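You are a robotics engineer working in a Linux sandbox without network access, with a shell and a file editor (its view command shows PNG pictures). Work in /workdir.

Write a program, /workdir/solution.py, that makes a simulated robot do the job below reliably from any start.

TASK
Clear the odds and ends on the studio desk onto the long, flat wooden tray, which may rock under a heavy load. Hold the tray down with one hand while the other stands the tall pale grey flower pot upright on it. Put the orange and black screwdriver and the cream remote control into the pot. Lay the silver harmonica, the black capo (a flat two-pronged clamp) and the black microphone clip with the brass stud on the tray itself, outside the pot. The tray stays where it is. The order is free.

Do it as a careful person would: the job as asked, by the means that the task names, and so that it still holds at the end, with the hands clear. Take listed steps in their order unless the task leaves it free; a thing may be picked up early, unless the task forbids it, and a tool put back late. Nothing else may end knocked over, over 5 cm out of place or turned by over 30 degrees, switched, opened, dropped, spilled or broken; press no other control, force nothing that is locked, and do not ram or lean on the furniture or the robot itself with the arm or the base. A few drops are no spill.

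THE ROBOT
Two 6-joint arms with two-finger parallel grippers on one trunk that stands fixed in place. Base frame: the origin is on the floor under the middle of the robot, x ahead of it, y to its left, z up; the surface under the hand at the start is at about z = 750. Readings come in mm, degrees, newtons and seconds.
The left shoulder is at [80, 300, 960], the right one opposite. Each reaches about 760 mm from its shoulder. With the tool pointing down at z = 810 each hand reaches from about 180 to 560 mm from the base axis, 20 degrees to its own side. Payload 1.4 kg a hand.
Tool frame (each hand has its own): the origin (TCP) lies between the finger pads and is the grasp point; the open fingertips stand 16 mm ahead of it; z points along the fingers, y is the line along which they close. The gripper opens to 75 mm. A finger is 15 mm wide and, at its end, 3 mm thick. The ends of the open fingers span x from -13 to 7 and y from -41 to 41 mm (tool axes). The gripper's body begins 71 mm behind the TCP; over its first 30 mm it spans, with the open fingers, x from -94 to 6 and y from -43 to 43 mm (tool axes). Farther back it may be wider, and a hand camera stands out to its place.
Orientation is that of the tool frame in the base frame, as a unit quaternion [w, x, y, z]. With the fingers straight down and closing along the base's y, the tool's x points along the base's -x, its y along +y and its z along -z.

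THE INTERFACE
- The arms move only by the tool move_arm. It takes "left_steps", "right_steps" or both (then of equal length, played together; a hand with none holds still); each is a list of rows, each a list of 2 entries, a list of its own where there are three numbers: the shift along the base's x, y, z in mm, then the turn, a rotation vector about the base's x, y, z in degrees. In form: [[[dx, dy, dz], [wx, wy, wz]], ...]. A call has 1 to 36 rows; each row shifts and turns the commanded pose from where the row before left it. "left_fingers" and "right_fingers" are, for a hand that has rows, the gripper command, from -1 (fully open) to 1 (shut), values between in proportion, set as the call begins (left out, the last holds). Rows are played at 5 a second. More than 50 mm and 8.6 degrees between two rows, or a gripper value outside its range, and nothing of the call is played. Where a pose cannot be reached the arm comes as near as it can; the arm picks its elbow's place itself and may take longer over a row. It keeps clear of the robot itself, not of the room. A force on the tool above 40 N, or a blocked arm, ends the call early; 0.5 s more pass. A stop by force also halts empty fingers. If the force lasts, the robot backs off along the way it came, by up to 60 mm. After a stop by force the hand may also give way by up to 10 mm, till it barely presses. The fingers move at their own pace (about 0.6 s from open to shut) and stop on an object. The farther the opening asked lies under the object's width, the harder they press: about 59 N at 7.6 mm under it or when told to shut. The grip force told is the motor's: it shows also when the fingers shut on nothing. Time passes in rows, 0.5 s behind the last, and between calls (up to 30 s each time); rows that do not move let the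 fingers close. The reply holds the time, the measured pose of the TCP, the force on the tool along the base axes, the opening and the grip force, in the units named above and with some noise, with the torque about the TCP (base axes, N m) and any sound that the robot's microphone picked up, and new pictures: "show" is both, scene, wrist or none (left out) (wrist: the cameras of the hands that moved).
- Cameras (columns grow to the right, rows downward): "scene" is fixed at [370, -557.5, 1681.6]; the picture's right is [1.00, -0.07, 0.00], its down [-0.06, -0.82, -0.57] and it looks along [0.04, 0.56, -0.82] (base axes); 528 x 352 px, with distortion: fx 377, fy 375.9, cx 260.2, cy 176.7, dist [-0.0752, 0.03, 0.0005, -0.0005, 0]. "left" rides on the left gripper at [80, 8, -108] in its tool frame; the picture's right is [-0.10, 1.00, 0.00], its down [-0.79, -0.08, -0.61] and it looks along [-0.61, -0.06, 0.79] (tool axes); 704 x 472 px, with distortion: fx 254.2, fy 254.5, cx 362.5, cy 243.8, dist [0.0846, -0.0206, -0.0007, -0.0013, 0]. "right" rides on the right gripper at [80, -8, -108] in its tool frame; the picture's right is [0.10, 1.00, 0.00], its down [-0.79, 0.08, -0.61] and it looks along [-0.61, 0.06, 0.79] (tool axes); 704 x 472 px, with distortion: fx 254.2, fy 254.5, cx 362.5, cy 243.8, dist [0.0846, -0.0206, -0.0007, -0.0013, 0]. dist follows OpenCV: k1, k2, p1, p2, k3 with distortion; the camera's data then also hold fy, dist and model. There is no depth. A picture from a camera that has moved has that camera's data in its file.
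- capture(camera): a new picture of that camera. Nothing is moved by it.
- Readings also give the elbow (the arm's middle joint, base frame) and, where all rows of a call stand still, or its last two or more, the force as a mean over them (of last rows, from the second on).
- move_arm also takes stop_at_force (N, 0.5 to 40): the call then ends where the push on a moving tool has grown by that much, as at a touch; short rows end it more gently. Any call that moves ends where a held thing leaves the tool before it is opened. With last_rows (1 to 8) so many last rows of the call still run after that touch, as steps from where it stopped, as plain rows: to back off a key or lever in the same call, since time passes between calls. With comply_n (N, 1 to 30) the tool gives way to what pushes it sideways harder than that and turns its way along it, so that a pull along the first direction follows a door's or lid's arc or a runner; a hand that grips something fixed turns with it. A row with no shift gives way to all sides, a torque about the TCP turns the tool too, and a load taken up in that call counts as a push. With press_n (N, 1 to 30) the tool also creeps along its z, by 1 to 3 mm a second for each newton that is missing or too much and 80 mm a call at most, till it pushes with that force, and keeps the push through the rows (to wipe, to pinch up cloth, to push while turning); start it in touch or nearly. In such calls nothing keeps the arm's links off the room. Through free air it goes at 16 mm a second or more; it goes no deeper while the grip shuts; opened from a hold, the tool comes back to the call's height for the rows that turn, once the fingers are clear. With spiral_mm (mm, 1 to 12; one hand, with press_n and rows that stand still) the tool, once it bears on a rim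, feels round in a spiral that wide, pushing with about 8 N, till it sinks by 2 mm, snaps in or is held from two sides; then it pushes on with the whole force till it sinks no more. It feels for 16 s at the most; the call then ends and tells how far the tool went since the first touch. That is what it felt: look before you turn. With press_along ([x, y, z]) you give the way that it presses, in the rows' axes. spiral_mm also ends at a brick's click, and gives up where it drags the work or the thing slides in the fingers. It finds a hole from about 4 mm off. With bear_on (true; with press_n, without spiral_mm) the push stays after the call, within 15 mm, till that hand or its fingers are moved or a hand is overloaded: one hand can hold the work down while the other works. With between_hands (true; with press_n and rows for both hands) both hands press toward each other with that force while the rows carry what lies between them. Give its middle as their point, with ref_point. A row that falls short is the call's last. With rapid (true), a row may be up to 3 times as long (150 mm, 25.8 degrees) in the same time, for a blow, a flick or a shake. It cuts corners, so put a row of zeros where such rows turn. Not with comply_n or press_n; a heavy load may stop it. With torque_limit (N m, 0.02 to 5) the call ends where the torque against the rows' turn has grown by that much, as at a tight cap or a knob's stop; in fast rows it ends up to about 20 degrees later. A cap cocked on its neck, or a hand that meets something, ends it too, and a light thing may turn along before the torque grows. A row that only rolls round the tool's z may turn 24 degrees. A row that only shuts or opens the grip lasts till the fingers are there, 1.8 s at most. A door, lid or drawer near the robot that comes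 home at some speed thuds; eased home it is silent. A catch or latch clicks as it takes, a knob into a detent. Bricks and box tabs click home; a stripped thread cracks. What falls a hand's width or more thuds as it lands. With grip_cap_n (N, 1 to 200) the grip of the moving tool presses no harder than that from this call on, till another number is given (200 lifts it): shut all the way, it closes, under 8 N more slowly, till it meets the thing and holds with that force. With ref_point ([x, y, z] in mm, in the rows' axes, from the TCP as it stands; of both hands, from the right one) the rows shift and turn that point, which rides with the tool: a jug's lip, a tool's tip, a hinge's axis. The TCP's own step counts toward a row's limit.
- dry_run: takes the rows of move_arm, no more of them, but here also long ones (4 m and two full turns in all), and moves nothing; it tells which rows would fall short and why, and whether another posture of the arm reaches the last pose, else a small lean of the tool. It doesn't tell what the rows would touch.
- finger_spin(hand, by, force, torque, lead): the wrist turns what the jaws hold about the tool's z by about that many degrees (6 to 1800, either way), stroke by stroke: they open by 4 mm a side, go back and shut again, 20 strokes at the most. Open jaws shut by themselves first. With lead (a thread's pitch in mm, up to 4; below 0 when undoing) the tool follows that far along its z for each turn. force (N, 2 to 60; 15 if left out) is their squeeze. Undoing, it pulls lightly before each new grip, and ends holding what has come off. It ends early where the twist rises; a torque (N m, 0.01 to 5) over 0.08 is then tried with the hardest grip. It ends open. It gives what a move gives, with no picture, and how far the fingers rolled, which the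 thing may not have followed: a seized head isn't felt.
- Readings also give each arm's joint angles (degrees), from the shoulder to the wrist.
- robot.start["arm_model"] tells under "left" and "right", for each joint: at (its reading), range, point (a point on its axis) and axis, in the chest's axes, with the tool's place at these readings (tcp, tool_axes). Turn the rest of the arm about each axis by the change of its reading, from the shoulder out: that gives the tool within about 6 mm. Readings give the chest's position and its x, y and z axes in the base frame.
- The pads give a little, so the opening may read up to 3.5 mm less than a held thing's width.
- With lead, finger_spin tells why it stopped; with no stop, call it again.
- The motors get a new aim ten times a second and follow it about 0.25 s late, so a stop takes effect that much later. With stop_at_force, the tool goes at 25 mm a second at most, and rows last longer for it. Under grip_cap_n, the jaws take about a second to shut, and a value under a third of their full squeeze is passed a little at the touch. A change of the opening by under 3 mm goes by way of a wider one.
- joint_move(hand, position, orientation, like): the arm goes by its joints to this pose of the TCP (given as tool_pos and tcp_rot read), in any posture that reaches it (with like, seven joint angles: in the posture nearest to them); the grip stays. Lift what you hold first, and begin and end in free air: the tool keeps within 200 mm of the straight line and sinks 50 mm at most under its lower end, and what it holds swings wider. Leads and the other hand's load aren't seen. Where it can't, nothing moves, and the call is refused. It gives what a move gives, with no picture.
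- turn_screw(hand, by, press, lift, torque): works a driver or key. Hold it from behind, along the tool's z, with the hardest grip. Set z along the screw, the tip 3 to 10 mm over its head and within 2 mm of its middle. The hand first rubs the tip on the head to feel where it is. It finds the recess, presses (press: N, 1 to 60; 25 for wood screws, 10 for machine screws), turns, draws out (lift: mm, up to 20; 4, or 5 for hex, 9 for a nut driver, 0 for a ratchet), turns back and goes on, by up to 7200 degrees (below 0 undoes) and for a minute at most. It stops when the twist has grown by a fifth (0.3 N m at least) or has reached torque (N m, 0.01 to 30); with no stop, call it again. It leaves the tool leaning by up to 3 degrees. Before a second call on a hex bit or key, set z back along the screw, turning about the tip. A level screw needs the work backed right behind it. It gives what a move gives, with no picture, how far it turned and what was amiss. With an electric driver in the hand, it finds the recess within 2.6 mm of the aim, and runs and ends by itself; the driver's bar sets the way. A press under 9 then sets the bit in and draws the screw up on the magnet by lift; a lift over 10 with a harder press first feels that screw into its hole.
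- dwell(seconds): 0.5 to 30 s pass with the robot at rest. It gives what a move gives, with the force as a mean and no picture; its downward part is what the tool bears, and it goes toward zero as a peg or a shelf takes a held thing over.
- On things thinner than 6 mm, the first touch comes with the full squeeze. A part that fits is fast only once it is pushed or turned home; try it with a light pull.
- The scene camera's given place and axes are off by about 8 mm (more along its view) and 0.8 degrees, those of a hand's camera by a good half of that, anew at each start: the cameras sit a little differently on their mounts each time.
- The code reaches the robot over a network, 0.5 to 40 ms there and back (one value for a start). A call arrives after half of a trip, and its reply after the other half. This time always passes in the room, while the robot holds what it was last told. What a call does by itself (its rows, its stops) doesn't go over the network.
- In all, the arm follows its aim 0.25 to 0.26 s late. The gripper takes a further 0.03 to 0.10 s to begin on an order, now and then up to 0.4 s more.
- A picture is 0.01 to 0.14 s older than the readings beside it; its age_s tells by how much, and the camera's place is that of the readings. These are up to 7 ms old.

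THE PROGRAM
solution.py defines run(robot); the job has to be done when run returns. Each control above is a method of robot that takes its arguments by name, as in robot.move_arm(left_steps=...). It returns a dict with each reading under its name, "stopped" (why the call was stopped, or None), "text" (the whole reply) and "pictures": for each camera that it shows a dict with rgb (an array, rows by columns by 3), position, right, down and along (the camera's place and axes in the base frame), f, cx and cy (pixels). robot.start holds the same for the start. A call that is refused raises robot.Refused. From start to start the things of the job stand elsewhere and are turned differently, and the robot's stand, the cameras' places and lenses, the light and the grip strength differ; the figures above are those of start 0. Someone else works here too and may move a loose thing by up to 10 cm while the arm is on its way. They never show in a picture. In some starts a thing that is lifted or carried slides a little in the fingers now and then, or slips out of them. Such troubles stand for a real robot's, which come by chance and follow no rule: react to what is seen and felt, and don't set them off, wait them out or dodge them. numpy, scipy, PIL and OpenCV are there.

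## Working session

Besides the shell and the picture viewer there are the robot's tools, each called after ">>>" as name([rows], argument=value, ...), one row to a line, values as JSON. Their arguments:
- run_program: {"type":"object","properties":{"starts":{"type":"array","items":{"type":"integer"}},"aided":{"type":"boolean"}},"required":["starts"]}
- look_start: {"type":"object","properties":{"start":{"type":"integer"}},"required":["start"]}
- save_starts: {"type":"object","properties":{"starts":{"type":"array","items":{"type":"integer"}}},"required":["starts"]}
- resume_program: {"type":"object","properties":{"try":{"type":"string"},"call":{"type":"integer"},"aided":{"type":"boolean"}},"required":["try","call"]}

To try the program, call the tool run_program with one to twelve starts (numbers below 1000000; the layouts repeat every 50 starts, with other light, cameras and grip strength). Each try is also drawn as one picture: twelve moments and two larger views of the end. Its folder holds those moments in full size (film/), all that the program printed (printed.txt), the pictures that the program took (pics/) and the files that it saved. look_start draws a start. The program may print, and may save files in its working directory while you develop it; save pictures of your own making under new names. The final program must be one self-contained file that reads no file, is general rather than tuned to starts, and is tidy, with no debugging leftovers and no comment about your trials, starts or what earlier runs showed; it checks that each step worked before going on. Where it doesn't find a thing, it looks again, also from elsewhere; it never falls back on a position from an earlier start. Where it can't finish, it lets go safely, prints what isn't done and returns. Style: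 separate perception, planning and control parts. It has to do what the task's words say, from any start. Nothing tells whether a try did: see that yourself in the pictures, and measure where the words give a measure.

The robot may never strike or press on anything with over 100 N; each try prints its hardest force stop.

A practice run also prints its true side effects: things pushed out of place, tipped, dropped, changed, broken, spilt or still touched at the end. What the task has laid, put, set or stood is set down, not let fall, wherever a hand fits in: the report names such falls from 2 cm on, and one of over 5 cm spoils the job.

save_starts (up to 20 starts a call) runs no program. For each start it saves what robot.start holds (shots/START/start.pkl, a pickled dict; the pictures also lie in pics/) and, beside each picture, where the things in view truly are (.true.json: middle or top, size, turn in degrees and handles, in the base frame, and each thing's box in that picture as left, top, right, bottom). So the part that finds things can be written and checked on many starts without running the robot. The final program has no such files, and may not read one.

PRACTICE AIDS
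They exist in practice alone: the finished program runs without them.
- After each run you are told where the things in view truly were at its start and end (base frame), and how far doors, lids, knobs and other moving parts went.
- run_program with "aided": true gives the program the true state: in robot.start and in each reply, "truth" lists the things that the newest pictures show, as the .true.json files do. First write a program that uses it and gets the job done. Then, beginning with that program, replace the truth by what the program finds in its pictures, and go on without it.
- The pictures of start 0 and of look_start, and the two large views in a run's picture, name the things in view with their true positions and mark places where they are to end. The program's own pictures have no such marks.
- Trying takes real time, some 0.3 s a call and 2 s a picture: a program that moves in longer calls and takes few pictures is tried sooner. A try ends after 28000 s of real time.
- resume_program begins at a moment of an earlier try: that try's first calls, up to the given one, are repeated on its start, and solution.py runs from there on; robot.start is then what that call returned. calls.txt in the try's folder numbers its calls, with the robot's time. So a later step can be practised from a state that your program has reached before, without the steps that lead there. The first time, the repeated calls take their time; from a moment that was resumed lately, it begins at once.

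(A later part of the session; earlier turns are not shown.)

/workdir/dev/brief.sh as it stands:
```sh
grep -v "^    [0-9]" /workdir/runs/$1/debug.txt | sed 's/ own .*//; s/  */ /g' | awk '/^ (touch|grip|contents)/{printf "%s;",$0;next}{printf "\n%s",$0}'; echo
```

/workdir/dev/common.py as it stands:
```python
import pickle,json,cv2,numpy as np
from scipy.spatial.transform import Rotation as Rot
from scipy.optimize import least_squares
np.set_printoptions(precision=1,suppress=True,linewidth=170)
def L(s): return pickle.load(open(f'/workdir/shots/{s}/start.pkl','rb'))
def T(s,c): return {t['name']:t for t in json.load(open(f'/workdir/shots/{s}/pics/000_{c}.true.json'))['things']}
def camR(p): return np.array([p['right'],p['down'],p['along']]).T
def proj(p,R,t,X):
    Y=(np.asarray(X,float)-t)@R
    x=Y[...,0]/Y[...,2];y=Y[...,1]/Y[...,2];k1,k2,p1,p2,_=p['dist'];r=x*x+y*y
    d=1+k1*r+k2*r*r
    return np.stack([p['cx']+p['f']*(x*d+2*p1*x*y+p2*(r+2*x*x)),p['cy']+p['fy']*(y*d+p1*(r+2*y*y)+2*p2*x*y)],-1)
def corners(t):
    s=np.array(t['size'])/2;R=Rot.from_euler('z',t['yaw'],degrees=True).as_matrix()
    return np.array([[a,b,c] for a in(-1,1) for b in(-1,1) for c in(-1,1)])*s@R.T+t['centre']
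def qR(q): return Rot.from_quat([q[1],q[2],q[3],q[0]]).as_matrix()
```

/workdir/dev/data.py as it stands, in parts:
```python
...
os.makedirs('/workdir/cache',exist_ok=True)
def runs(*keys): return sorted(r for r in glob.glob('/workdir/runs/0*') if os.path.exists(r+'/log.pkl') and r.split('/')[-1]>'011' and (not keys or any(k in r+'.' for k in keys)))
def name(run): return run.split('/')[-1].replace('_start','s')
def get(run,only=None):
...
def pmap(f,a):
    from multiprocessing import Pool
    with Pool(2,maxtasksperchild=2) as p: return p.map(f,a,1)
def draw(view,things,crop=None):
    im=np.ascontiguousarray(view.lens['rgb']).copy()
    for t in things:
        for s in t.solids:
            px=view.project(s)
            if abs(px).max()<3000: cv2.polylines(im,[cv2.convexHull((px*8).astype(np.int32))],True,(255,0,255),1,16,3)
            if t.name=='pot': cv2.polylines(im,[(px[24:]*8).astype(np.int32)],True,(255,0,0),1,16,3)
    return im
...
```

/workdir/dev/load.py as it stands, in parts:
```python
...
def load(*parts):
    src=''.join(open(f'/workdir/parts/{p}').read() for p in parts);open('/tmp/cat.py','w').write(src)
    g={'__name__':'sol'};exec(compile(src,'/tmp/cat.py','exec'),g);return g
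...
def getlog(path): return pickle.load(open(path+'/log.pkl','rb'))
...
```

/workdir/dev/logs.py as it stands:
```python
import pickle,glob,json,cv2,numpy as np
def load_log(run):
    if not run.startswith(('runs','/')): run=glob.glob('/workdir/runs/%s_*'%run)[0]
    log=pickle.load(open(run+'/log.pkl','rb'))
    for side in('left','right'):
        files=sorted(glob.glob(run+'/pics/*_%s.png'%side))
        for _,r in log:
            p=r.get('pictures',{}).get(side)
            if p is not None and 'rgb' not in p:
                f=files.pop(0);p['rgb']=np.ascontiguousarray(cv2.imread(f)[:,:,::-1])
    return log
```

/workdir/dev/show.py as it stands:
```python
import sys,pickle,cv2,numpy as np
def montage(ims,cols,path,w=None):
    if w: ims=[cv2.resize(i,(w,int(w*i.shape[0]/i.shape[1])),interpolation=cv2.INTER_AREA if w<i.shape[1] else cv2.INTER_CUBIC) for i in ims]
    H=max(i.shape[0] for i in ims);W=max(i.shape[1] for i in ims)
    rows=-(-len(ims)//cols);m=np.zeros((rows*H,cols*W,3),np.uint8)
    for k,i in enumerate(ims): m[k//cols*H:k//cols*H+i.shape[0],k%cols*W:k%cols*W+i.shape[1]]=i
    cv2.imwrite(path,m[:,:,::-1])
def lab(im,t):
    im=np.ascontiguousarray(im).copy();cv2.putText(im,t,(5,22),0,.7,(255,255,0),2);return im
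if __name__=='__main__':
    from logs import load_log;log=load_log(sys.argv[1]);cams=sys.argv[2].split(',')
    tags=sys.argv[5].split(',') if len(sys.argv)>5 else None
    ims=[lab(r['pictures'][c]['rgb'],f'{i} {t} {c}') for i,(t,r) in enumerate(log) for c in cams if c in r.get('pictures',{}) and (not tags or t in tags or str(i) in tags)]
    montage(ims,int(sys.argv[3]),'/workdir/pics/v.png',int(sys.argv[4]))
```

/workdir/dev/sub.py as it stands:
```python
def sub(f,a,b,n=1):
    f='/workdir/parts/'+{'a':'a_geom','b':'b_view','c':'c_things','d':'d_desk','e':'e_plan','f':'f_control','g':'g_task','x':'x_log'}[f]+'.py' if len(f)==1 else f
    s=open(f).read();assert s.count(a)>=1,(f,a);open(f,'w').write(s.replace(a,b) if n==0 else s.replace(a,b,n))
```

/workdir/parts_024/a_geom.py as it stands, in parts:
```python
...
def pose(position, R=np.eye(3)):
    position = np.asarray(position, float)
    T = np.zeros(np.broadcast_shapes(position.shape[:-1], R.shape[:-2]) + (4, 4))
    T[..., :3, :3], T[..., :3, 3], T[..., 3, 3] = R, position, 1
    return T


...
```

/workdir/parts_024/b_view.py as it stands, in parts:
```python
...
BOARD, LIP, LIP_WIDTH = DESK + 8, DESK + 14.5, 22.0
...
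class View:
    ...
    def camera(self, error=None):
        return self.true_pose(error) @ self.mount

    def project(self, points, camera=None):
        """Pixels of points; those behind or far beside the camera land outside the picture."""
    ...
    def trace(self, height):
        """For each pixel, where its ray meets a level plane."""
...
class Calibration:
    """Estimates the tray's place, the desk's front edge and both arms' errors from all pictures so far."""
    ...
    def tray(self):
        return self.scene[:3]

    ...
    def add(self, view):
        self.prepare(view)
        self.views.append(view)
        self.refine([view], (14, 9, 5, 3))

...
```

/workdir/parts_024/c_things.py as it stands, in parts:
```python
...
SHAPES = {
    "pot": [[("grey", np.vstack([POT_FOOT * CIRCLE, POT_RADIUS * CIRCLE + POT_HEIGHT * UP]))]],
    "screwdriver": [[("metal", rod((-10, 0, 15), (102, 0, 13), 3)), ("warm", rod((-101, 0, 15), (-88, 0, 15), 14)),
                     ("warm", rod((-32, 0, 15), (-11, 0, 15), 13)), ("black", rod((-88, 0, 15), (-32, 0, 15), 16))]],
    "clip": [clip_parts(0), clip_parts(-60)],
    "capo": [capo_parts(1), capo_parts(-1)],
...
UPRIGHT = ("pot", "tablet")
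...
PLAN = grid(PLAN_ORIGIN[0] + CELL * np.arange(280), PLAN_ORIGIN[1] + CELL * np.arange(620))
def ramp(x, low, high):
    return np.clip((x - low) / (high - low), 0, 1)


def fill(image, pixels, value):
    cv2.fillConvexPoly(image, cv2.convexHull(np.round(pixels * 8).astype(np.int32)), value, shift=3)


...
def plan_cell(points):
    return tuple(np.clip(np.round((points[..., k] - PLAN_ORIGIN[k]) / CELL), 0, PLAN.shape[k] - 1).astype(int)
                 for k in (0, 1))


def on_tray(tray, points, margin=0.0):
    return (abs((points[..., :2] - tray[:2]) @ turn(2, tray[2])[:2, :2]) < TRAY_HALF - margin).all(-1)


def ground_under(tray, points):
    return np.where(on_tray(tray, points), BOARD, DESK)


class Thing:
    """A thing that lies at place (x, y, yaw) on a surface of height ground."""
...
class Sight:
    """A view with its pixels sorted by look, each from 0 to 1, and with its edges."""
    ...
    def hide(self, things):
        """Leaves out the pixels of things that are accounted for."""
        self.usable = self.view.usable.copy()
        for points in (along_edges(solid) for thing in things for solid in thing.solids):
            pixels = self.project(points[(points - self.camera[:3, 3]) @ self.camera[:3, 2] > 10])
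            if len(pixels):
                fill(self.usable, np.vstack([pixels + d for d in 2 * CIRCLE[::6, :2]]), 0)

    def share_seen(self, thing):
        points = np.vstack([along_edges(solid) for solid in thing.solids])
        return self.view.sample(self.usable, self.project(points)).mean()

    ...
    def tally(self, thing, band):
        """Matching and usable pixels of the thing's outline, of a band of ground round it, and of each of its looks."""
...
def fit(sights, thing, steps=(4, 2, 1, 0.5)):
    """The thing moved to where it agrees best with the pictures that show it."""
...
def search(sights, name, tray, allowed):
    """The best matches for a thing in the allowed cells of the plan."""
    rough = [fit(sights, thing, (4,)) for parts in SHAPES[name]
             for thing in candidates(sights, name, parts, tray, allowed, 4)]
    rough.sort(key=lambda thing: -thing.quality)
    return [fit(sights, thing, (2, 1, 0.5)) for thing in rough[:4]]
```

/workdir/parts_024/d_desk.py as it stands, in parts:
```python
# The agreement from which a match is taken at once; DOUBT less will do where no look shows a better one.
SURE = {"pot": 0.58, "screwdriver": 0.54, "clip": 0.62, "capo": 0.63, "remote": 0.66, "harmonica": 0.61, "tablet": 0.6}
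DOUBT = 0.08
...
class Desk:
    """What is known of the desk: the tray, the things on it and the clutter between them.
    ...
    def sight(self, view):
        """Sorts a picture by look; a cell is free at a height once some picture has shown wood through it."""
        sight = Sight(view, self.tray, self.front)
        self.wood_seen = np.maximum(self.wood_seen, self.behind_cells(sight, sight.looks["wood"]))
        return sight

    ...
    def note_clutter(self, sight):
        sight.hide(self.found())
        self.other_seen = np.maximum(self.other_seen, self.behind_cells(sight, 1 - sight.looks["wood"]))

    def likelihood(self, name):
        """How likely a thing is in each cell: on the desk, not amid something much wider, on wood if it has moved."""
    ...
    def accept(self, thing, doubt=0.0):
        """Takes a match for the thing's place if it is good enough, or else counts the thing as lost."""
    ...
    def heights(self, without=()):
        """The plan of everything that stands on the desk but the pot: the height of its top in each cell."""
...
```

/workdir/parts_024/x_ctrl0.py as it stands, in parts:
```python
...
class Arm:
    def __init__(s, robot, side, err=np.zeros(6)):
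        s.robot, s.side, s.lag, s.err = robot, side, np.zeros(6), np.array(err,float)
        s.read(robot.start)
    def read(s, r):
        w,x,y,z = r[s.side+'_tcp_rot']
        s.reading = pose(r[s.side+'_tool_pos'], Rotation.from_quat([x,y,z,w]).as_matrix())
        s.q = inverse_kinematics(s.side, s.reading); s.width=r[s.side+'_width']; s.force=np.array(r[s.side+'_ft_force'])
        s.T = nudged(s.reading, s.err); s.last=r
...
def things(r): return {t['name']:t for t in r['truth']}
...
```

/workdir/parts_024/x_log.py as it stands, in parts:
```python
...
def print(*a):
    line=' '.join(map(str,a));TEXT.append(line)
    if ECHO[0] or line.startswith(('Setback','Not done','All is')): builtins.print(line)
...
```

```bash
cd /workdir && cat dev/load.py; cat > dev/hlook.py <<'E'
# crops of the harmonica on the tray with its looks
from data import *
rows=[]
for run,idx,place in (('024_start105',(10,23,106,108),None),('024_start87',(10,23,134,136),None),('024_start95',(10,23,121,123),None)):
    C,V=get(run,lambda k,i,t:i in idx)
    txt=open('/workdir/runs/'+run+'/debug.txt').read()
    import re
    F=[np.array(m.split(),float) for m in re.findall(r'find harmonica \[([^\]]*)\]',txt)]
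    for v in V:
        s=Sight(v,v.tray,C.scene[3]);p=F[1] if v.index==10 else F[2]
        t=fit([s],Thing('harmonica',SHAPES['harmonica'][0],p,ground_under(v.tray,p)),(6,3,1.5,.7))
        c=s.tally(t,4);print(run,v.index,t.place.round(1),'%.2f'%t.quality,(c[:,0]/(c[:,1]+10)).round(2))
        px=v.project(t.solids[0]);m=px.mean(0).astype(int);h=70
        def crop(im): return cv2.resize(cv2.getRectSubPix(im,(2*h,2*h),tuple(map(float,m))),(210,210))
        g=lambda a:crop(np.repeat((np.clip(a,0,1)*255).astype(np.uint8)[...,None],3,2))
        rows.append(np.hstack([crop(np.ascontiguousarray(v.lens['rgb'])),g(s.looks['metal']),g(s.looks['ground']),g(v.tint+.2)]))
rows+= [rows[0]*0]*(len(rows)%2)
im=np.vstack([np.hstack(rows[i:i+2]) for i in range(0,len(rows),2)])
cv2.imwrite('/workdir/pics/hlook.png',im[:,:,::-1])
E
export OMP_NUM_THREADS=1 OPENBLAS_NUM_THREADS=1; cd dev && time python hlook.py
```

```text
import sys,pickle,glob,time,os
sys.path[:0]=['/workdir/dev']
from show import montage,lab
def load(*parts):
    src=''.join(open(f'/workdir/parts/{p}').read() for p in parts);open('/tmp/cat.py','w').write(src)
    g={'__name__':'sol'};exec(compile(src,'/tmp/cat.py','exec'),g);return g
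def allparts(): return sorted(p for p in os.listdir('/workdir/parts') if p[0]!='x' and p.endswith('.py'))
globals().update({k:v for k,v in load(*allparts()).items() if not k.startswith('__')})
from common import T as TRUTH
np.set_printoptions(precision=1,suppress=True,linewidth=170)
def getlog(path): return pickle.load(open(path+'/log.pkl','rb'))
def truth_of(path): return TRUTH(int(path.rstrip('/').split('start')[-1])%50,'scene')
def views_of(path): 
    o=[]
    for t,r in getlog(path):
        for s in SIGN:
            if s in r.get('pictures',{}) and 'time_s' in r: v=View(r,s);v.tag=t;o.append(v)
    return o
SURVEYS=sorted(glob.glob('/workdir/runs/011_*'))
024_start105 10 [389.  265.5  91.1] 0.67 [0.8 0.9 0.7]
024_start105 23 [464.3 182.  178.5] 0.56 [0.8 1.  0.4]
024_start105 106 [464.2 176.7 178.5] 0.41 [0.7 1.  0.2]
024_start105 108 [463.4 178.3 180.5] 0.54 [0.7 1.  0.4]
024_start87 10 [399.  264.2   8. ] 0.69 [0.6 0.9 0.8]
024_start87 23 [467.9 169.6   4.6] 0.65 [0.7 1.  0.6]
024_start87 134 [466.5 168.    7.5] 0.60 [0.7 1.  0.5]
024_start87 136 [468.7 168.2   6.6] 0.53 [0.7 1.  0.4]
024_start95 10 [352.  317.1   5.3] 0.60 [0.7 0.6 0.8]
024_start95 23 [416.7 230.4   4.4] 0.69 [0.7 0.8 0.8]
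024_start95 121 [412.5 226.4   4.4] 0.56 [0.7 1.  0.5]
024_start95 123 [413.2 226.5   4.4] 0.57 [0.7 1.  0.5]
real	0m53.162s
user	0m51.426s
sys	0m0.667s
```

View /workdir/pics/hlook.png

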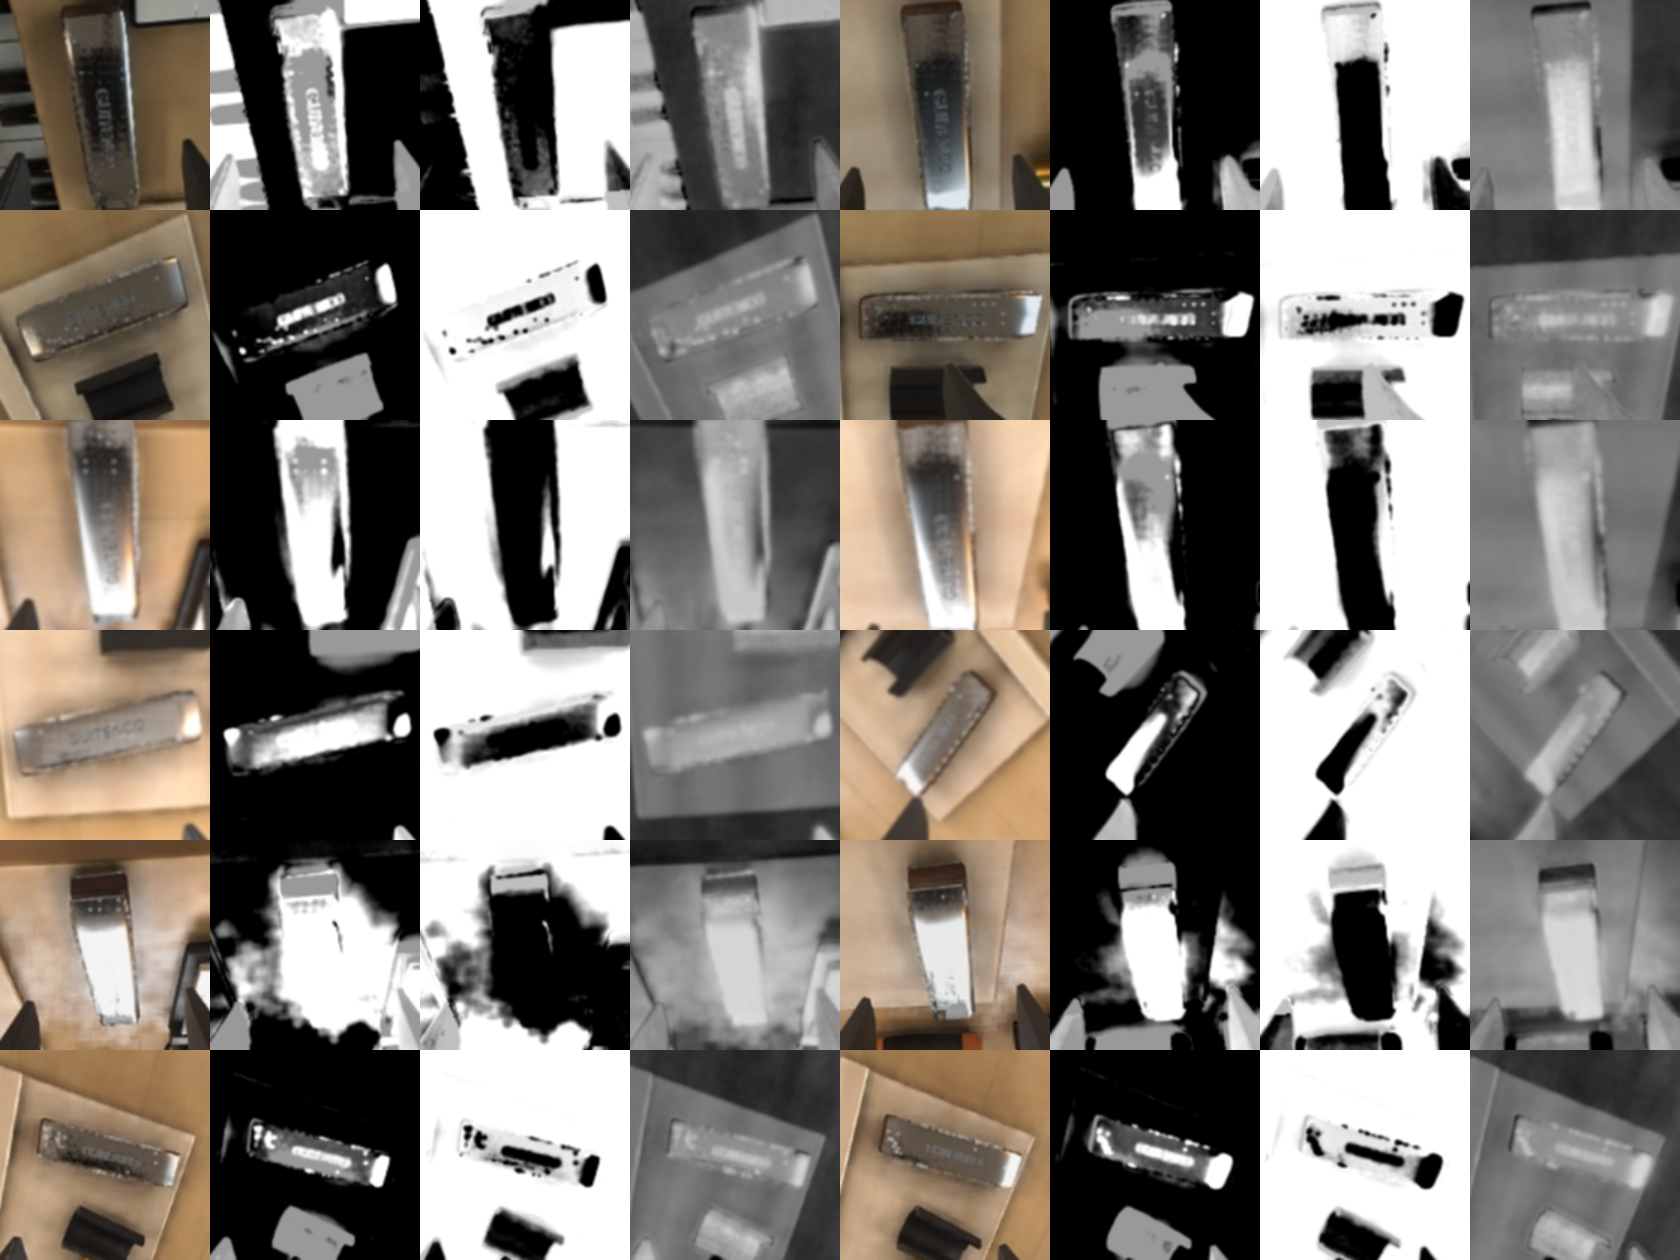

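```bash
cd /workdir/dev && cat > hdata.py <<'E'
# pictures that show the harmonica: pixel statistics and fitted places
from data import *
import re
def one(run):
    f='/workdir/cache/h_'+name(run)+'.pkl'
    if os.path.exists(f): return
    txt=open(run+'/debug.txt').read()
    F=[(np.array(m.split(),float),float(q),int(i)) for m,q,i in re.findall(r'find harmonica \[([^\]]*)\] q([\d.]+) v\d pic (\d+)',txt)]
    log=getlog(run);laid=[x for x in F if log[x[2]][0]=='transfer']
    out=[]
    if laid:
        p,q,i0=laid[-1] if '105' not in run else laid[0]
        C,V=get(run,lambda k,i,t:i>=i0)
        for v in V:
            t=Thing('harmonica',SHAPES['harmonica'][0],p,BOARD)
            if np.linalg.norm(v.camera()[:3,3]-t.pose[:3,3])>330: continue
            s=Sight(v,v.tray,C.scene[3])
            if s.share_seen(t)<0.8: continue
            t=fit([s],t,(6,3,1.5,.7))
            px=v.project(t.solids[0]);m=np.zeros(v.tint.shape,np.uint8);fill(m,px,1)
            inner=cv2.erode(m,np.ones((5,5),np.uint8))>0;band=(cv2.dilate(m,np.ones((41,41),np.uint8))>0)&~(cv2.dilate(m,np.ones((5,5),np.uint8))>0)&on_tray(v.tray,v.trace(BOARD),3)&(v.usable>0)
            out.append((v.index,v.tag,t.place,t.quality,np.c_[v.tint[inner],v.light[inner]][::7],np.c_[v.tint[band],v.light[band]][::17]))
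    pickle.dump(out,open(f,'wb'))
if __name__=='__main__':
    R=[r for r in runs() if r.split('/')[-1]>'021'];pmap(one,R)
E
export OMP_NUM_THREADS=1 OPENBLAS_NUM_THREADS=1; time python hdata.py
```

```text
real	3m56.648s
user	7m18.801s
sys	0m13.232s
```

```bash
cd /workdir/dev && cat > hstat.py <<'E'
from data import *
H=[];B=[];Q=[]
for f in sorted(glob.glob('/workdir/cache/h_*.pkl')):
    o=pickle.load(open(f,'rb'))
    print(f[17:-4],' '.join('%.2f'%x[3] for x in o),end=' | ')
    for x in o:
        if x[3]>0.3: H.append(x[4]);B.append(x[5]);Q.append(x[3])
H=np.vstack(H);B=np.vstack(B);print(len(Q),np.percentile(Q,[1,5,10,25,50]).round(2).tolist())
def hist(P):
    h=np.histogram2d(P[:,1],P[:,0],[np.arange(-1.5,1.01,.1),np.arange(-.1,.71,.05)])[0];return h/len(P)*1000
np.set_printoptions(precision=0,linewidth=200)
print('tint  ',' '.join('%4d'%x for x in np.arange(-10,70,5)))
for P in H,B:
    for l,r in zip(np.arange(-1.5,1,.1),hist(P)): print('%5.1f '%l,' '.join('%4d'%round(x) if x>=.5 else '   .' for x in r))
    print()
E
python hstat.py
```

```text
021s106 0.64 0.61 0.62 0.50 0.53 | 021s160 0.58 0.51 0.51 | 021s54 0.69 | 021s59 0.68 0.69 | 021s73 0.70 0.70 0.61 0.63 | 021s89 0.70 | 021s93 0.69 0.64 | 021s94 0.62 0.60 0.58 0.48 0.51 | 022s53 0.66 0.56 | 022s64 0.65 0.55 0.56 | 022s65 0.68 0.66 0.64 0.71 0.69 | 022s66 0.58 0.47 0.51 0.48 | 022s67 0.62 0.70 0.71 0.62 0.60 | 022s68 0.70 | 022s69 0.68 0.64 0.63 0.71 0.74 | 022s70 0.68 0.77 0.73 0.67 0.68 0.66 | 022s71 0.61 0.46 0.48 0.50 0.62 | 022s72 0.70 0.47 | 022s91 0.68 0.42 | 022s98 0.68 | 023s116 0.65 0.71 0.70 0.62 0.62 0.58 0.56 | 023s117 0.67 0.69 0.70 0.50 0.60 0.61 | 023s74 0.63 0.61 0.58 0.62 0.62 | 023s76 0.64 0.68 0.68 0.62 0.47 | 023s77 0.67 0.79 0.78 0.63 0.65 | 023s79 0.66 0.48 0.50 0.69 0.66 |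 023s80 0.65 0.69 0.69 0.49 0.72 0.68 | 023s81 0.67 0.42 0.43 0.37 0.38 | 023s82 0.64 0.66 0.65 0.62 0.63 | 023s83 0.67 0.64 0.77 0.77 | 023s84 0.70 0.64 0.64 0.62 0.59 | 023s85 0.68 0.65 0.63 | 024s100 0.68 0.78 0.73 0.72 0.79 | 024s101 0.69 0.73 0.65 | 024s105 0.56 0.49 0.30 0.41 0.49 0.54 0.49 0.37 0.56 0.41 0.45 0.37 0.50 0.49 0.38 0.58 0.54 | 024s178 0.68 0.68 0.76 | 024s87 0.65 0.61 0.60 0.59 0.53 0.59 | 024s88 0.63 0.61 0.62 0.52 0.56 0.63 0.66 0.62 0.65 | 024s90 0.67 0.69 | 024s92 0.67 0.77 0.72 | 024s95 0.69 0.51 0.48 0.43 0.47 0.44 0.45 0.56 0.55 0.57 | 024s96 0.66 0.65 0.54 0.65 | 024s97 0.64 0.57 0.61 0.74 | 024s99 0.63 0.61 0.53 0.61 | 194 [0.37, 0.43, 0.48, 0.56, 0.63]
tint    -10   -5    0    5   10   15   20   25   30   35   40   45   50   55   60   65
 -1.5     .    .    .    .    .    .    .    .    .    .    1    .    .    .    .    .
 -1.4     .    .    .    .    .    .    .    .    .    1    1    1    .    .    .    .
 -1.3     1    1    .    .    .    .    .    .    .    1    1    1    1    .    .    .
 -1.2     1    1    1    1    1    .    .    .    1    1    1    2    1    .    .    .
 -1.1     1    2    1    1    1    1    .    1    1    1    1    2    2    1    .    .
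 -1.0     1    1    2    1    1    1    1    1    1    1    2    2    2    1    .    .
 -0.9     1    1    1    1    1    1    1    1    1    1    2    2    2    1    .    .
 -0.8     .    1    1    1    1    1    1    1    1    2    3    2    2    2    1    .
 -0.7     .    .    1    1    2    2    1    1    2    3    4    3    2    2    1    .
 -0.6     .    .    .    1    2    3    2    2    4    5    5    4    3    2    1    .
 -0.5     .    .    .    .    1    3    4    4    6   11   13    7    4    2    1    .
 -0.4     .    .    .    .    1    4    7    7   11   15   18   12    6    3    1    .
 -0.3     .    .    .    .    1    5    9    9   16   17   20   18   10    4    1    .
 -0.2     .    .    .    .    1    5   10    9   12   12   23   27   14    5    1    .
 -0.1     .    .    .    .    1    5   10    9    9   10   17   30   18    5    1    .
  0.0     .    .    .    .    1    3    7    6    6    7   12   23   24    8    1    .
  0.1     .    .    .    .    .    1    3    3    3    4    6   12   21   10    2    1
  0.2     .    .    .    .    .    1    1    2    2    3    5    8   11    6    2    1
  0.3     .    .    .    .    .    .    .    1    2    3    3    4    3    6    3    1
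  0.4     .    .    .    .    .    .    .    1    1    2    2    2    1    4    3    2
  0.5     .    .    .    .    .    .    .    1    1    1    2    2    1    2    4    2
  0.6     .    .    .    .    .    .    .    .    1    1    1    2    2    3    6    4
  0.7     .    .    .    .    .    .    .    .    .    .    .    1    1    2    8    7
  0.8     .    .    .    .    .    .    .    .    .    .    .    1    .    1    4    1
  0.9     .    .    .    .    .    .    .    .    .    .    .    .    .    .    1    .

 -1.5     .    .    .    .    .    .    .    .    .    .    .    .    .    .    .    .
 -1.4     .    .    .    .    .    .    .    .    .    .    .    .    .    .    .    .
 -1.3     .    .    .    .    .    .    .    .    .    1    .    .    .    .    .    .
 -1.2     .    .    .    .    .    .    .    .    1    1    1    .    .    .    .    .
 -1.1     .    .    .    .    .    .    .    .    .    1    1    .    .    .    .    .
 -1.0     .    .    .    .    .    .    .    .    .    .    .    .    .    .    .    .
 -0.9     .    .    .    1    1    .    .    .    .    .    .    .    .    .    .    .
 -0.8     .    .    .    1    1    1    .    .    .    .    .    .    .    .    .    .
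 -0.7     .    .    .    1    2    2    1    .    .    .    .    .    .    .    .    .
 -0.6     .    .    .    .    2    4    1    1    .    .    .    .    .    .    .    .
 -0.5     .    .    .    .    3    7    3    1    .    .    .    .    .    .    .    .
 -0.4     .    .    .    .    2   10    6    1    .    .    .    .    .    .    .    .
 -0.3     .    .    .    .    2   17   11    2    1    .    .    .    .    .    .    .
 -0.2     .    .    .    .    2   26   26    4    1    .    .    .    .    .    .    .
 -0.1     .    .    .    .    2   43   49   10    1    .    .    .    .    .    .    .
  0.0     .    .    .    .    1   50   87   22    2    1    .    .    .    .    .    .
  0.1     .    .    .    .    .   28  124   49    5    1    .    .    .    .    .    .
  0.2     .    .    .    .    .    9  101   81   11    2    .    1    1    .    .    .
  0.3     .    .    .    .    .    1   33   56   19    4    1    1    .    .    .    .
  0.4     .    .    .    .    .    .    3    9    8    3    2    .    .    .    .    .
  0.5     .    .    .    .    .    .    .    1    2    1    1    .    .    .    .    .
  0.6     .    .    .    .    .    .    .    .    .    .    .    .    .    .    .    .
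  0.7     .    .    .    .    .    .    .    .    .    .    .    .    .    .    .    .
  0.8     .    .    .    .    .    .    .    .    .    .    .    .    .    .    .    .
  0.9     .    .    .    .    .    .    .    .    .    .    .    .    .    .    .    .
```

```bash
cd /workdir && diff -rq parts parts_024; cd dev && python - <<'E'
from sub import sub
sub('c','''        bluish = ramp(tint, 0.55, 0.65)
''','''        bluish = ramp(tint, 0.55, 0.65)
        mirror = np.maximum(1 - wood, board * ramp(tint - 0.15 * view.light, 0.23, 0.33))  # greyer than wood as dark
''')
sub('c','''"metal": (1 - wood) * (1 - warm)''','''"metal": mirror * (1 - warm)''')
E
cat > htest.py <<'E'
# the harmonica on the tray: its quality, and the best false match in the same picture
from data import *
def one(run):
    o=pickle.load(open('/workdir/cache/h_'+name(run)+'.pkl','rb'));P={x[0]:x for x in o}
    if '105' in run: P={i:x for i,x in P.items() if i<112}
    C,V=get(run,lambda k,i,t:i in P);out=[]
    for v in V:
        s=Sight(v,v.tray,C.scene[3]);x=P[v.index]
        t=fit([s],Thing('harmonica',SHAPES['harmonica'][0],x[2],BOARD),(3,1.5,.7))
        # a harmonica-shaped patch of bare tray, next to it
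        out.append((name(run),v.index,v.tag,x[3],t.quality,np.linalg.norm(t.place[:2]-x[2][:2])))
    return out
if __name__=='__main__':
    R=[r for r in runs() if r.split('/')[-1]>'021'];O=sum(pmap(one,R),[])
    a=np.array([x[3:] for x in O]);print(len(a))
    for k in range(3): print(np.percentile(a[:,k],[0,1,5,10,25,50,90,100]).round(2).tolist())
    for x in sorted(O,key=lambda x:x[4])[:22]: print(x[:3],'%.2f -> %.2f moved %.1f'%x[3:])
E
export OMP_NUM_THREADS=1 OPENBLAS_NUM_THREADS=1; time python htest.py
```

```text
185
[0.3, 0.38, 0.45, 0.48, 0.56, 0.63, 0.71, 0.79]
[0.51, 0.56, 0.61, 0.68, 0.73, 0.75, 0.81, 0.84]
[0.0, 0.0, 0.0, 0.0, 0.0, 0.0, 1.98, 6.0]
('022s91', 67, 'transfer') 0.42 -> 0.51 moved 0.7
('023s80', 49, 'transfer') 0.49 -> 0.54 moved 0.0
('023s79', 33, 'transfer') 0.48 -> 0.56 moved 0.0
('022s72', 69, 'transfer') 0.47 -> 0.58 moved 0.0
('024s105', 87, 'approach') 0.30 -> 0.58 moved 0.0
('022s71', 51, 'transfer') 0.46 -> 0.58 moved 0.0
('023s76', 109, 'approach') 0.47 -> 0.60 moved 0.0
('023s79', 39, 'transfer') 0.50 -> 0.60 moved 0.0
('024s88', 34, 'approach') 0.52 -> 0.60 moved 0.0
('023s81', 98, 'approach') 0.37 -> 0.61 moved 0.0
('022s53', 69, 'transfer') 0.56 -> 0.61 moved 1.0
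('022s71', 57, 'transfer') 0.48 -> 0.62 moved 0.0
('022s71', 98, 'approach') 0.50 -> 0.65 moved 0.0
('023s81', 105, 'pick_up') 0.38 -> 0.65 moved 0.0
('021s160', 55, 'transfer') 0.51 -> 0.66 moved 0.0
('024s97', 35, 'transfer') 0.57 -> 0.67 moved 1.0
('021s160', 61, 'transfer') 0.51 -> 0.67 moved 0.0
('024s97', 86, 'approach') 0.61 -> 0.67 moved 6.0
('024s88', 45, 'seek') 0.56 -> 0.68 moved 0.7
('022s66', 68, 'seek') 0.47 -> 0.68 moved 0.0
('021s94', 40, 'transfer') 0.58 -> 0.68 moved 0.7
('024s95', 24, 'approach') 0.51 -> 0.68 moved 0.0
real	0m54.528s
user	1m36.402s
sys	0m5.618s
```

```bash
cd /workdir/dev && python - <<'E'
from sub import sub
sub('d','''        self.calibration, self.things, self.lost = Calibration(views), {}, set()
''','''        self.calibration, self.things = Calibration(views), {}
        self.lost, self.identified = set(), set()  # names: of things to be sought, and of those ever matched surely
''')
sub('d','''        """How likely a thing is in each cell: on the desk, not amid something much wider, on wood if it has moved."""
        x, y = PLAN[..., 0], PLAN[..., 1]
        cells = (x > self.front) & (x < self.front + 400) & (abs(y - self.tray[1]) < 560)
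        covered = ((self.wood_seen[0] < 0.6) & ~on_tray(self.tray, PLAN)).astype(np.uint8)
        bulky = cv2.morphologyEx(covered, cv2.MORPH_OPEN, cv2.getStructuringElement(cv2.MORPH_ELLIPSE, (35, 35)))
        weights = cells * (1 - 0.15 * bulky * (name not in UPRIGHT))
        if name in self.things and self.things[name].quality > SURE[name]:
            far = np.linalg.norm(PLAN[..., :2] - self.things[name].place[:2], axis=-1) > 160
            weights = weights * (1 - 0.15 * far * covered)
        return weights
''','''        """How likely a thing is in each cell: not amid something much wider, nor in clutter that was there before."""
        x, y = PLAN[..., 0], PLAN[..., 1]
        cells = (x > self.front) & (x < self.front + 400) & (abs(y - self.tray[1]) < 560)
        covered = ((self.wood_seen[0] < 0.6) & ~on_tray(self.tray, PLAN)).astype(np.uint8)
        bulky = cv2.morphologyEx(covered, cv2.MORPH_OPEN, cv2.getStructuringElement(cv2.MORPH_ELLIPSE, (35, 35)))
        weights = cells * (1 - 0.15 * bulky * (name not in UPRIGHT))
        if name in self.identified:
            far = np.linalg.norm(PLAN[..., :2] - self.things[name].place[:2], axis=-1) > 160
            weights = weights * (1 - covered * (0.15 * far + 0.15 * (self.other_seen[0] > 0.5)))
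        return weights
''')
sub('d','''                thing.quality *= weights[plan_cell(thing.place)]
''','''                thing.quality *= weights[plan_cell(thing.place)]
            thing.quality *= ramp(thing.place[0] - self.front, -10, 10)  # nothing lies over the desk's edge
''')
sub('d','''        self.lost.discard(thing.name)
        self.things[thing.name] = thing
''','''        self.lost.discard(thing.name)
        self.things[thing.name] = thing
        if thing.quality >= SURE[thing.name]:
            self.identified.add(thing.name)
''')
E
cat > phantom.py <<'E'
# replays a try's pictures into a Desk; in each, the best match for a thing with all real things hidden
from data import *
import re,data
G=Desk.__init__.__globals__
def one(run,names=('harmonica',),every=1):
    C,V=get(run,lambda k,i,t:True)
    class Cal:
        def __new__(cls,views): return C
    old=G['Calibration'];G['Calibration']=Cal
    try: D=Desk(V[:8])
    finally: G['Calibration']=old
    first={n:(t.place.copy(),t.quality) for n,t in D.things.items()}
    txt=open(run+'/debug.txt').read()
    F={}
    for n,m,q,var,i in re.findall(r'find (\w+) \[([^\]]*)\] q([\d.]+) v(\d) pic (\d+)',txt): F.setdefault(int(i),[]).append((n,np.array(m.split(),float),float(q),int(var)))
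    out=[]
    for v in V[8:]:
        if v.index not in F: continue
        s=D.sight(v);ok=True
        for n,p,q,var in F[v.index]:
            if q>SURE[n]-DOUBT and not('105' in run and v.index>106): D.accept(Thing(n,SHAPES[n][var],p,ground_under(D.tray,p),q),DOUBT)
            elif v.tag!='seek': ok=False
        if v.tag=='approach' and ok: D.note_clutter(s)
        if not ok or (v.tag!='seek' and v.k%every): continue
        for n in names:
            s.hide(list(D.things.values()));w=D.likelihood(n)
            f=search([s],n,D.tray,w>0)
            for t in f: t.raw=t.quality;t.quality*=w[plan_cell(t.place)]*ramp(t.place[0]-D.front,-10,10)
            t=max(f,key=lambda t:t.quality);out.append((name(run),v.index,v.tag,n,t.place.round(),t.raw,t.quality,bool(on_tray(D.tray,t.place)),t.place[0]-D.front))
    return out,(name(run),first,D.lost)
def job(run): return one(run,every=2)
if __name__=='__main__':
    R=runs(*sys.argv[1:]);res=pmap(job,R);pickle.dump(res,open('/tmp/ph.pkl','wb'));O=sum([r[0] for r in res],[])
    print(len(O),np.percentile([x[6] for x in O],[50,90,99,100]).round(2).tolist())
    for x in sorted(O,key=lambda x:-x[6])[:25]: print(*x[:5],'raw %.2f -> %.2f tray %s front+%d'%x[5:])
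E
export OMP_NUM_THREADS=1 OPENBLAS_NUM_THREADS=1; time python phantom.py 024_
```

```text
165 [0.38, 0.53, 0.62, 0.66]
024s95 128 seek harmonica [414. 235.   4.] raw 0.66 -> 0.66 tray True front+116
024s105 114 seek harmonica [455. -39.   5.] raw 0.63 -> 0.63 tray True front+104
024s101 21 approach harmonica [416.  61.  89.] raw 0.62 -> 0.62 tray True front+71
024s101 8 approach harmonica [458. 145.   0.] raw 0.61 -> 0.61 tray True front+112
024s105 137 seek harmonica [ 553. -289.  180.] raw 0.60 -> 0.60 tray False front+202
024s101 35 approach harmonica [469.  83.   1.] raw 0.60 -> 0.60 tray True front+124
024s87 98 seek harmonica [ 554. -291.    0.] raw 0.58 -> 0.58 tray False front+204
024s105 129 seek harmonica [455. -37.  -3.] raw 0.58 -> 0.58 tray True front+104
024s95 125 seek harmonica [412. 226.   9.] raw 0.58 -> 0.58 tray True front+114
024s101 20 seek harmonica [497. -22.  89.] raw 0.57 -> 0.57 tray True front+151
024s87 140 seek harmonica [450. -39. 181.] raw 0.55 -> 0.55 tray True front+99
024s95 23 transfer harmonica [410. 245.  28.] raw 0.55 -> 0.55 tray True front+113
024s96 22 approach harmonica [430. 276.  -2.] raw 0.55 -> 0.55 tray False front+85
024s105 136 seek harmonica [ 553. -289.    0.] raw 0.54 -> 0.54 tray False front+202
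024s105 130 seek harmonica [499.   4.  75.] raw 0.54 -> 0.54 tray True front+147
024s105 119 seek harmonica [ 551. -292.    0.] raw 0.54 -> 0.54 tray False front+200
024s105 141 seek harmonica [451. -31. 168.] raw 0.53 -> 0.53 tray True front+100
024s105 189 seek harmonica [463. 172. 161.] raw 0.53 -> 0.53 tray True front+112
024s105 118 seek harmonica [ 592. -323.   91.] raw 0.53 -> 0.53 tray False front+241
024s87 145 seek harmonica [ 555. -287.  179.] raw 0.51 -> 0.51 tray False front+205
024s87 99 approach harmonica [ 485. -207.  179.] raw 0.51 -> 0.51 tray True front+134
024s105 167 seek harmonica [458. 168. 161.] raw 0.51 -> 0.51 tray True front+106
024s105 134 seek harmonica [ 551. -288.    0.] raw 0.51 -> 0.51 tray False front+200
024s105 135 seek harmonica [ 554. -288.    1.] raw 0.51 -> 0.51 tray False front+203
024s105 115 seek harmonica [507.   3. 114.] raw 0.51 -> 0.51 tray True front+155
real	5m8.235s
user	9m34.399s
sys	0m9.213s
```

```bash
cd /workdir/dev && cat > phshow.py <<'E'
from data import *
res=pickle.load(open('/tmp/ph.pkl','rb'));O=sorted(sum([r[0] for r in res],[]),key=lambda x:-x[6])
pick=[O[int(k)] for k in sys.argv[1:]];rows=[]
for x in pick:
    C,V=get(x[0].replace('s','_start'),lambda k,i,t:i==x[1]);v=V[0];s=Sight(v,v.tray,C.scene[3])
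    t=Thing(x[3],SHAPES[x[3]][0],x[4],ground_under(v.tray,x[4]));m=v.project(t.solids[0]).mean(0);h=90
    print(x[:5],(lambda c:(c[:,0]/(c[:,1]+10)).round(2).tolist())(s.tally(t,4)))
    def crop(im): return cv2.resize(cv2.getRectSubPix(im,(2*h,2*h),tuple(map(float,m))),(240,240))
    g=lambda a:crop(np.repeat((np.clip(a,0,1)*255).astype(np.uint8)[...,None],3,2))
    rows.append(np.hstack([crop(draw(v,[t])),g(s.looks['metal']),g(s.looks['ground'])]))
rows+= [rows[0]*0]*(len(rows)%2)
cv2.imwrite('/workdir/pics/phshow.png',np.vstack([np.hstack(rows[i:i+2]) for i in range(0,len(rows),2)])[:,:,::-1])
E
export OMP_NUM_THREADS=1 OPENBLAS_NUM_THREADS=1; python phshow.py 1 2 3 4 5 6 9 12
```

```text
('024s105', 114, 'seek', 'harmonica', array([455., -39.,   5.])) [0.34, 0.92, 0.83]
('024s101', 21, 'approach', 'harmonica', array([416.,  61.,  89.])) [0.29, 0.83, 0.95]
('024s101', 8, 'approach', 'harmonica', array([458., 145.,   0.])) [0.52, 0.82, 0.67]
('024s105', 137, 'seek', 'harmonica', array([ 553., -289.,  180.])) [0.68, 0.68, 0.82]
('024s101', 35, 'approach', 'harmonica', array([469.,  83.,   1.])) [0.55, 0.57, 0.87]
('024s87', 98, 'seek', 'harmonica', array([ 554., -291.,    0.])) [0.55, 0.59, 0.9]
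('024s101', 20, 'seek', 'harmonica', array([497., -22.,  89.])) [0.41, 0.64, 0.96]
('024s96', 22, 'approach', 'harmonica', array([430., 276.,  -2.])) [0.45, 0.7, 0.74]
```

View /workdir/pics/phshow.png

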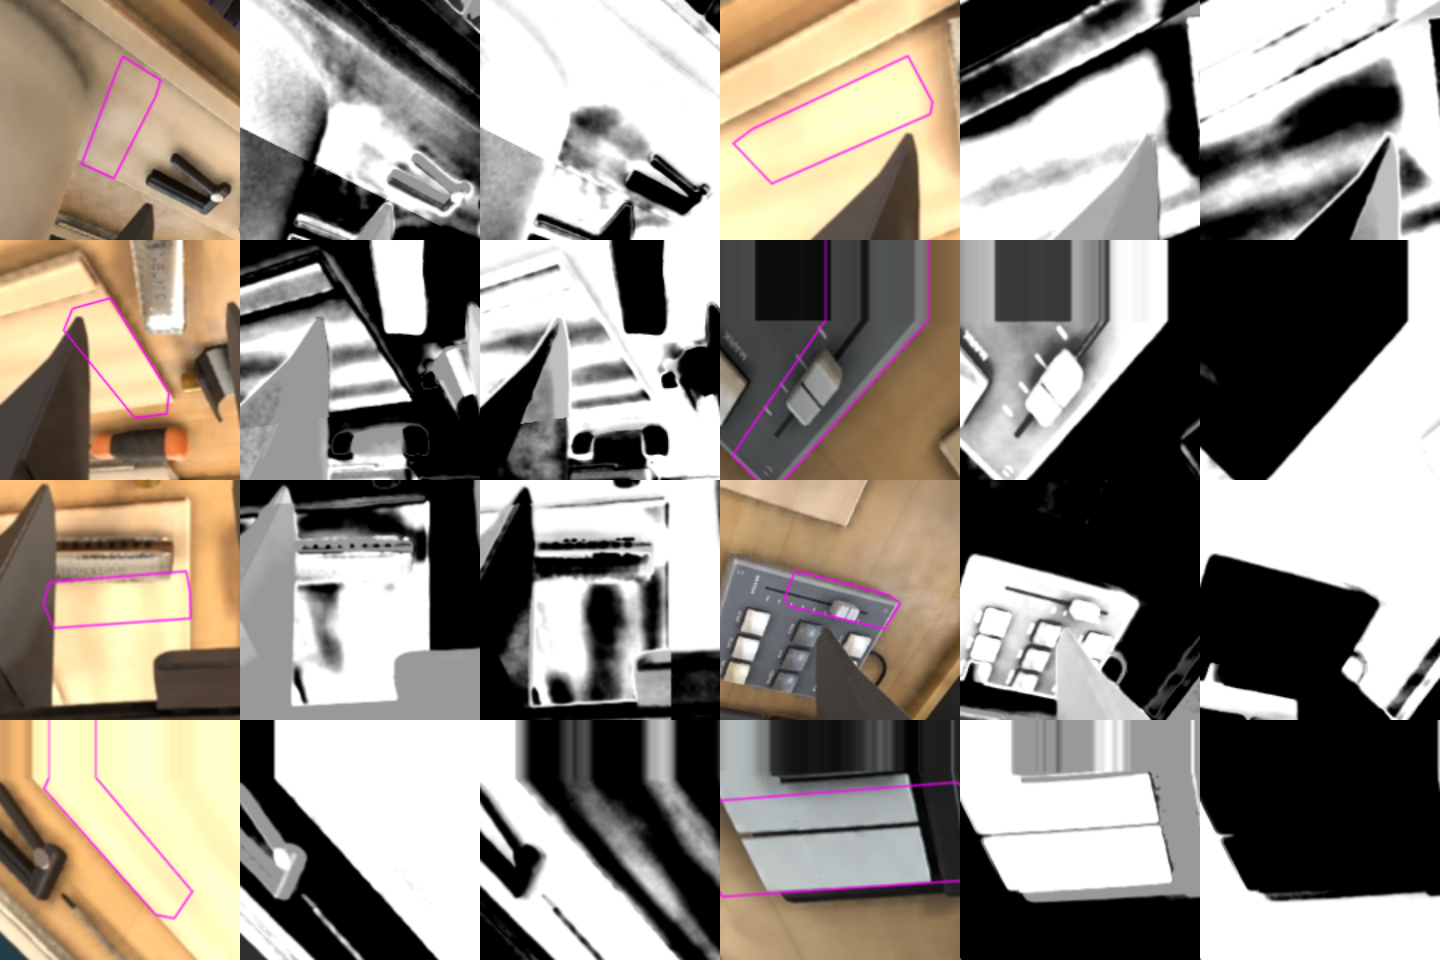

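```bash
cd /workdir/dev && python - <<'E'
from sub import sub
sub('c','''        mirror = np.maximum(1 - wood, board * ramp(tint - 0.15 * view.light, 0.23, 0.33))  # greyer than wood as dark
''','''        dull = board * ramp(tint - 0.15 * view.light, 0.23, 0.33) * ramp(-light, 0.1, 0.3)  # too grey for shaded wood
''')
sub('c','''"metal": mirror * (1 - warm) * (1 - 0.7 * bluish * ramp(-light, 0.1, 0.5)) * (1 - 0.4 * dark),''',
'''"metal": (np.maximum(1 - wood, dull) * (1 - warm) * (1 - 0.4 * dark)
                      * (1 - 0.7 * bluish * ramp(-light, 0.1, 0.5))),''')
sub('d','''            weights = weights * (1 - covered * (0.15 * far + 0.15 * (self.other_seen[0] > 0.5)))
''','''            clutter = cv2.dilate(bulky * (self.other_seen[0] > 0.5), np.ones((7, 7), np.uint8))
            weights = weights * (1 - 0.15 * far * np.maximum(covered, clutter)) * (1 - 0.1 * clutter)
''')
E
export OMP_NUM_THREADS=1 OPENBLAS_NUM_THREADS=1; python htest.py | head -16; time python phantom.py 024_start101 024_start105 024_start87 024_start96 | head -16
```

```text
185
[0.3, 0.38, 0.45, 0.48, 0.56, 0.63, 0.71, 0.79]
[0.49, 0.55, 0.59, 0.63, 0.7, 0.73, 0.79, 0.83]
[0.0, 0.0, 0.0, 0.0, 0.0, 0.0, 1.46, 5.05]
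('022s91', 67, 'transfer') 0.42 -> 0.49 moved 0.0
('023s80', 49, 'transfer') 0.49 -> 0.52 moved 0.0
('024s105', 87, 'approach') 0.30 -> 0.55 moved 0.0
('023s79', 33, 'transfer') 0.48 -> 0.56 moved 0.0
('022s71', 51, 'transfer') 0.46 -> 0.56 moved 0.0
('022s72', 69, 'transfer') 0.47 -> 0.56 moved 0.0
('023s76', 109, 'approach') 0.47 -> 0.58 moved 0.0
('023s79', 39, 'transfer') 0.50 -> 0.59 moved 0.0
('023s81', 98, 'approach') 0.37 -> 0.59 moved 0.0
('022s71', 57, 'transfer') 0.48 -> 0.59 moved 0.0
('024s88', 34, 'approach') 0.52 -> 0.60 moved 0.0
('021s160', 55, 'transfer') 0.51 -> 0.60 moved 0.0
92 [0.41, 0.55, 0.59, 0.59]
024s105 137 seek harmonica [ 591. -325.   91.] raw 0.59 -> 0.59 tray False front+240
024s105 151 seek harmonica [449. 324.  -5.] raw 0.59 -> 0.59 tray False front+97
024s105 146 seek harmonica [455. 320.   1.] raw 0.59 -> 0.59 tray False front+104
024s105 149 seek harmonica [453. 323.  -5.] raw 0.58 -> 0.58 tray False front+101
024s105 124 seek harmonica [453. 325.  -3.] raw 0.57 -> 0.57 tray False front+102
024s105 150 seek harmonica [455. 324.  -2.] raw 0.57 -> 0.57 tray False front+104
024s105 123 seek harmonica [452. 320.   0.] raw 0.56 -> 0.56 tray False front+101
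024s101 8 approach harmonica [416. 307.  88.] raw 0.56 -> 0.56 tray False front+71
024s105 107 seek harmonica [456. 321.  -1.] raw 0.55 -> 0.55 tray False front+105
024s105 122 seek harmonica [452. 320.  -2.] raw 0.55 -> 0.55 tray False front+101
024s96 22 approach harmonica [430. 276.  -2.] raw 0.55 -> 0.55 tray False front+85
024s101 98 approach harmonica [636.  47.  89.] raw 0.64 -> 0.54 tray False front+291
024s105 112 seek harmonica [455. 320.  -2.] raw 0.54 -> 0.54 tray False front+104
024s105 111 seek harmonica [455. 320.  -1.] raw 0.54 -> 0.54 tray False front+104
024s96 85 approach harmonica [411. 311.  90.] raw 0.63 -> 0.53 tray False front+67
real	2m29.040s
user	4m12.731s
sys	0m5.111s
```

```bash
cd /workdir/dev && cat > maps.py <<'E'
from data import *
G=Desk.__init__.__globals__
rows=[]
for run in sys.argv[1:]:
    C,V=get(run,lambda k,i,t:i<107)
    class Cal:
        def __new__(cls,views): return C
    G['Calibration']=Cal;D=Desk(V[:8]);r=[]
    def snap():
        h=D.heights()
        return [np.ascontiguousarray((np.clip(a,0,1)*255).astype(np.uint8)[::-1,::-1]) for a in (D.wood_seen[0],(h-750)/50)]
    r+=snap()
    for v in V[8:]: D.sight(v)
    rows.append(np.hstack(r));rows.append(np.hstack(snap()))
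cv2.imwrite('/workdir/pics/maps.png',np.vstack(rows))
E
export OMP_NUM_THREADS=1 OPENBLAS_NUM_THREADS=1; python maps.py 024_start105 024_start101
```

```text
(no output)
```

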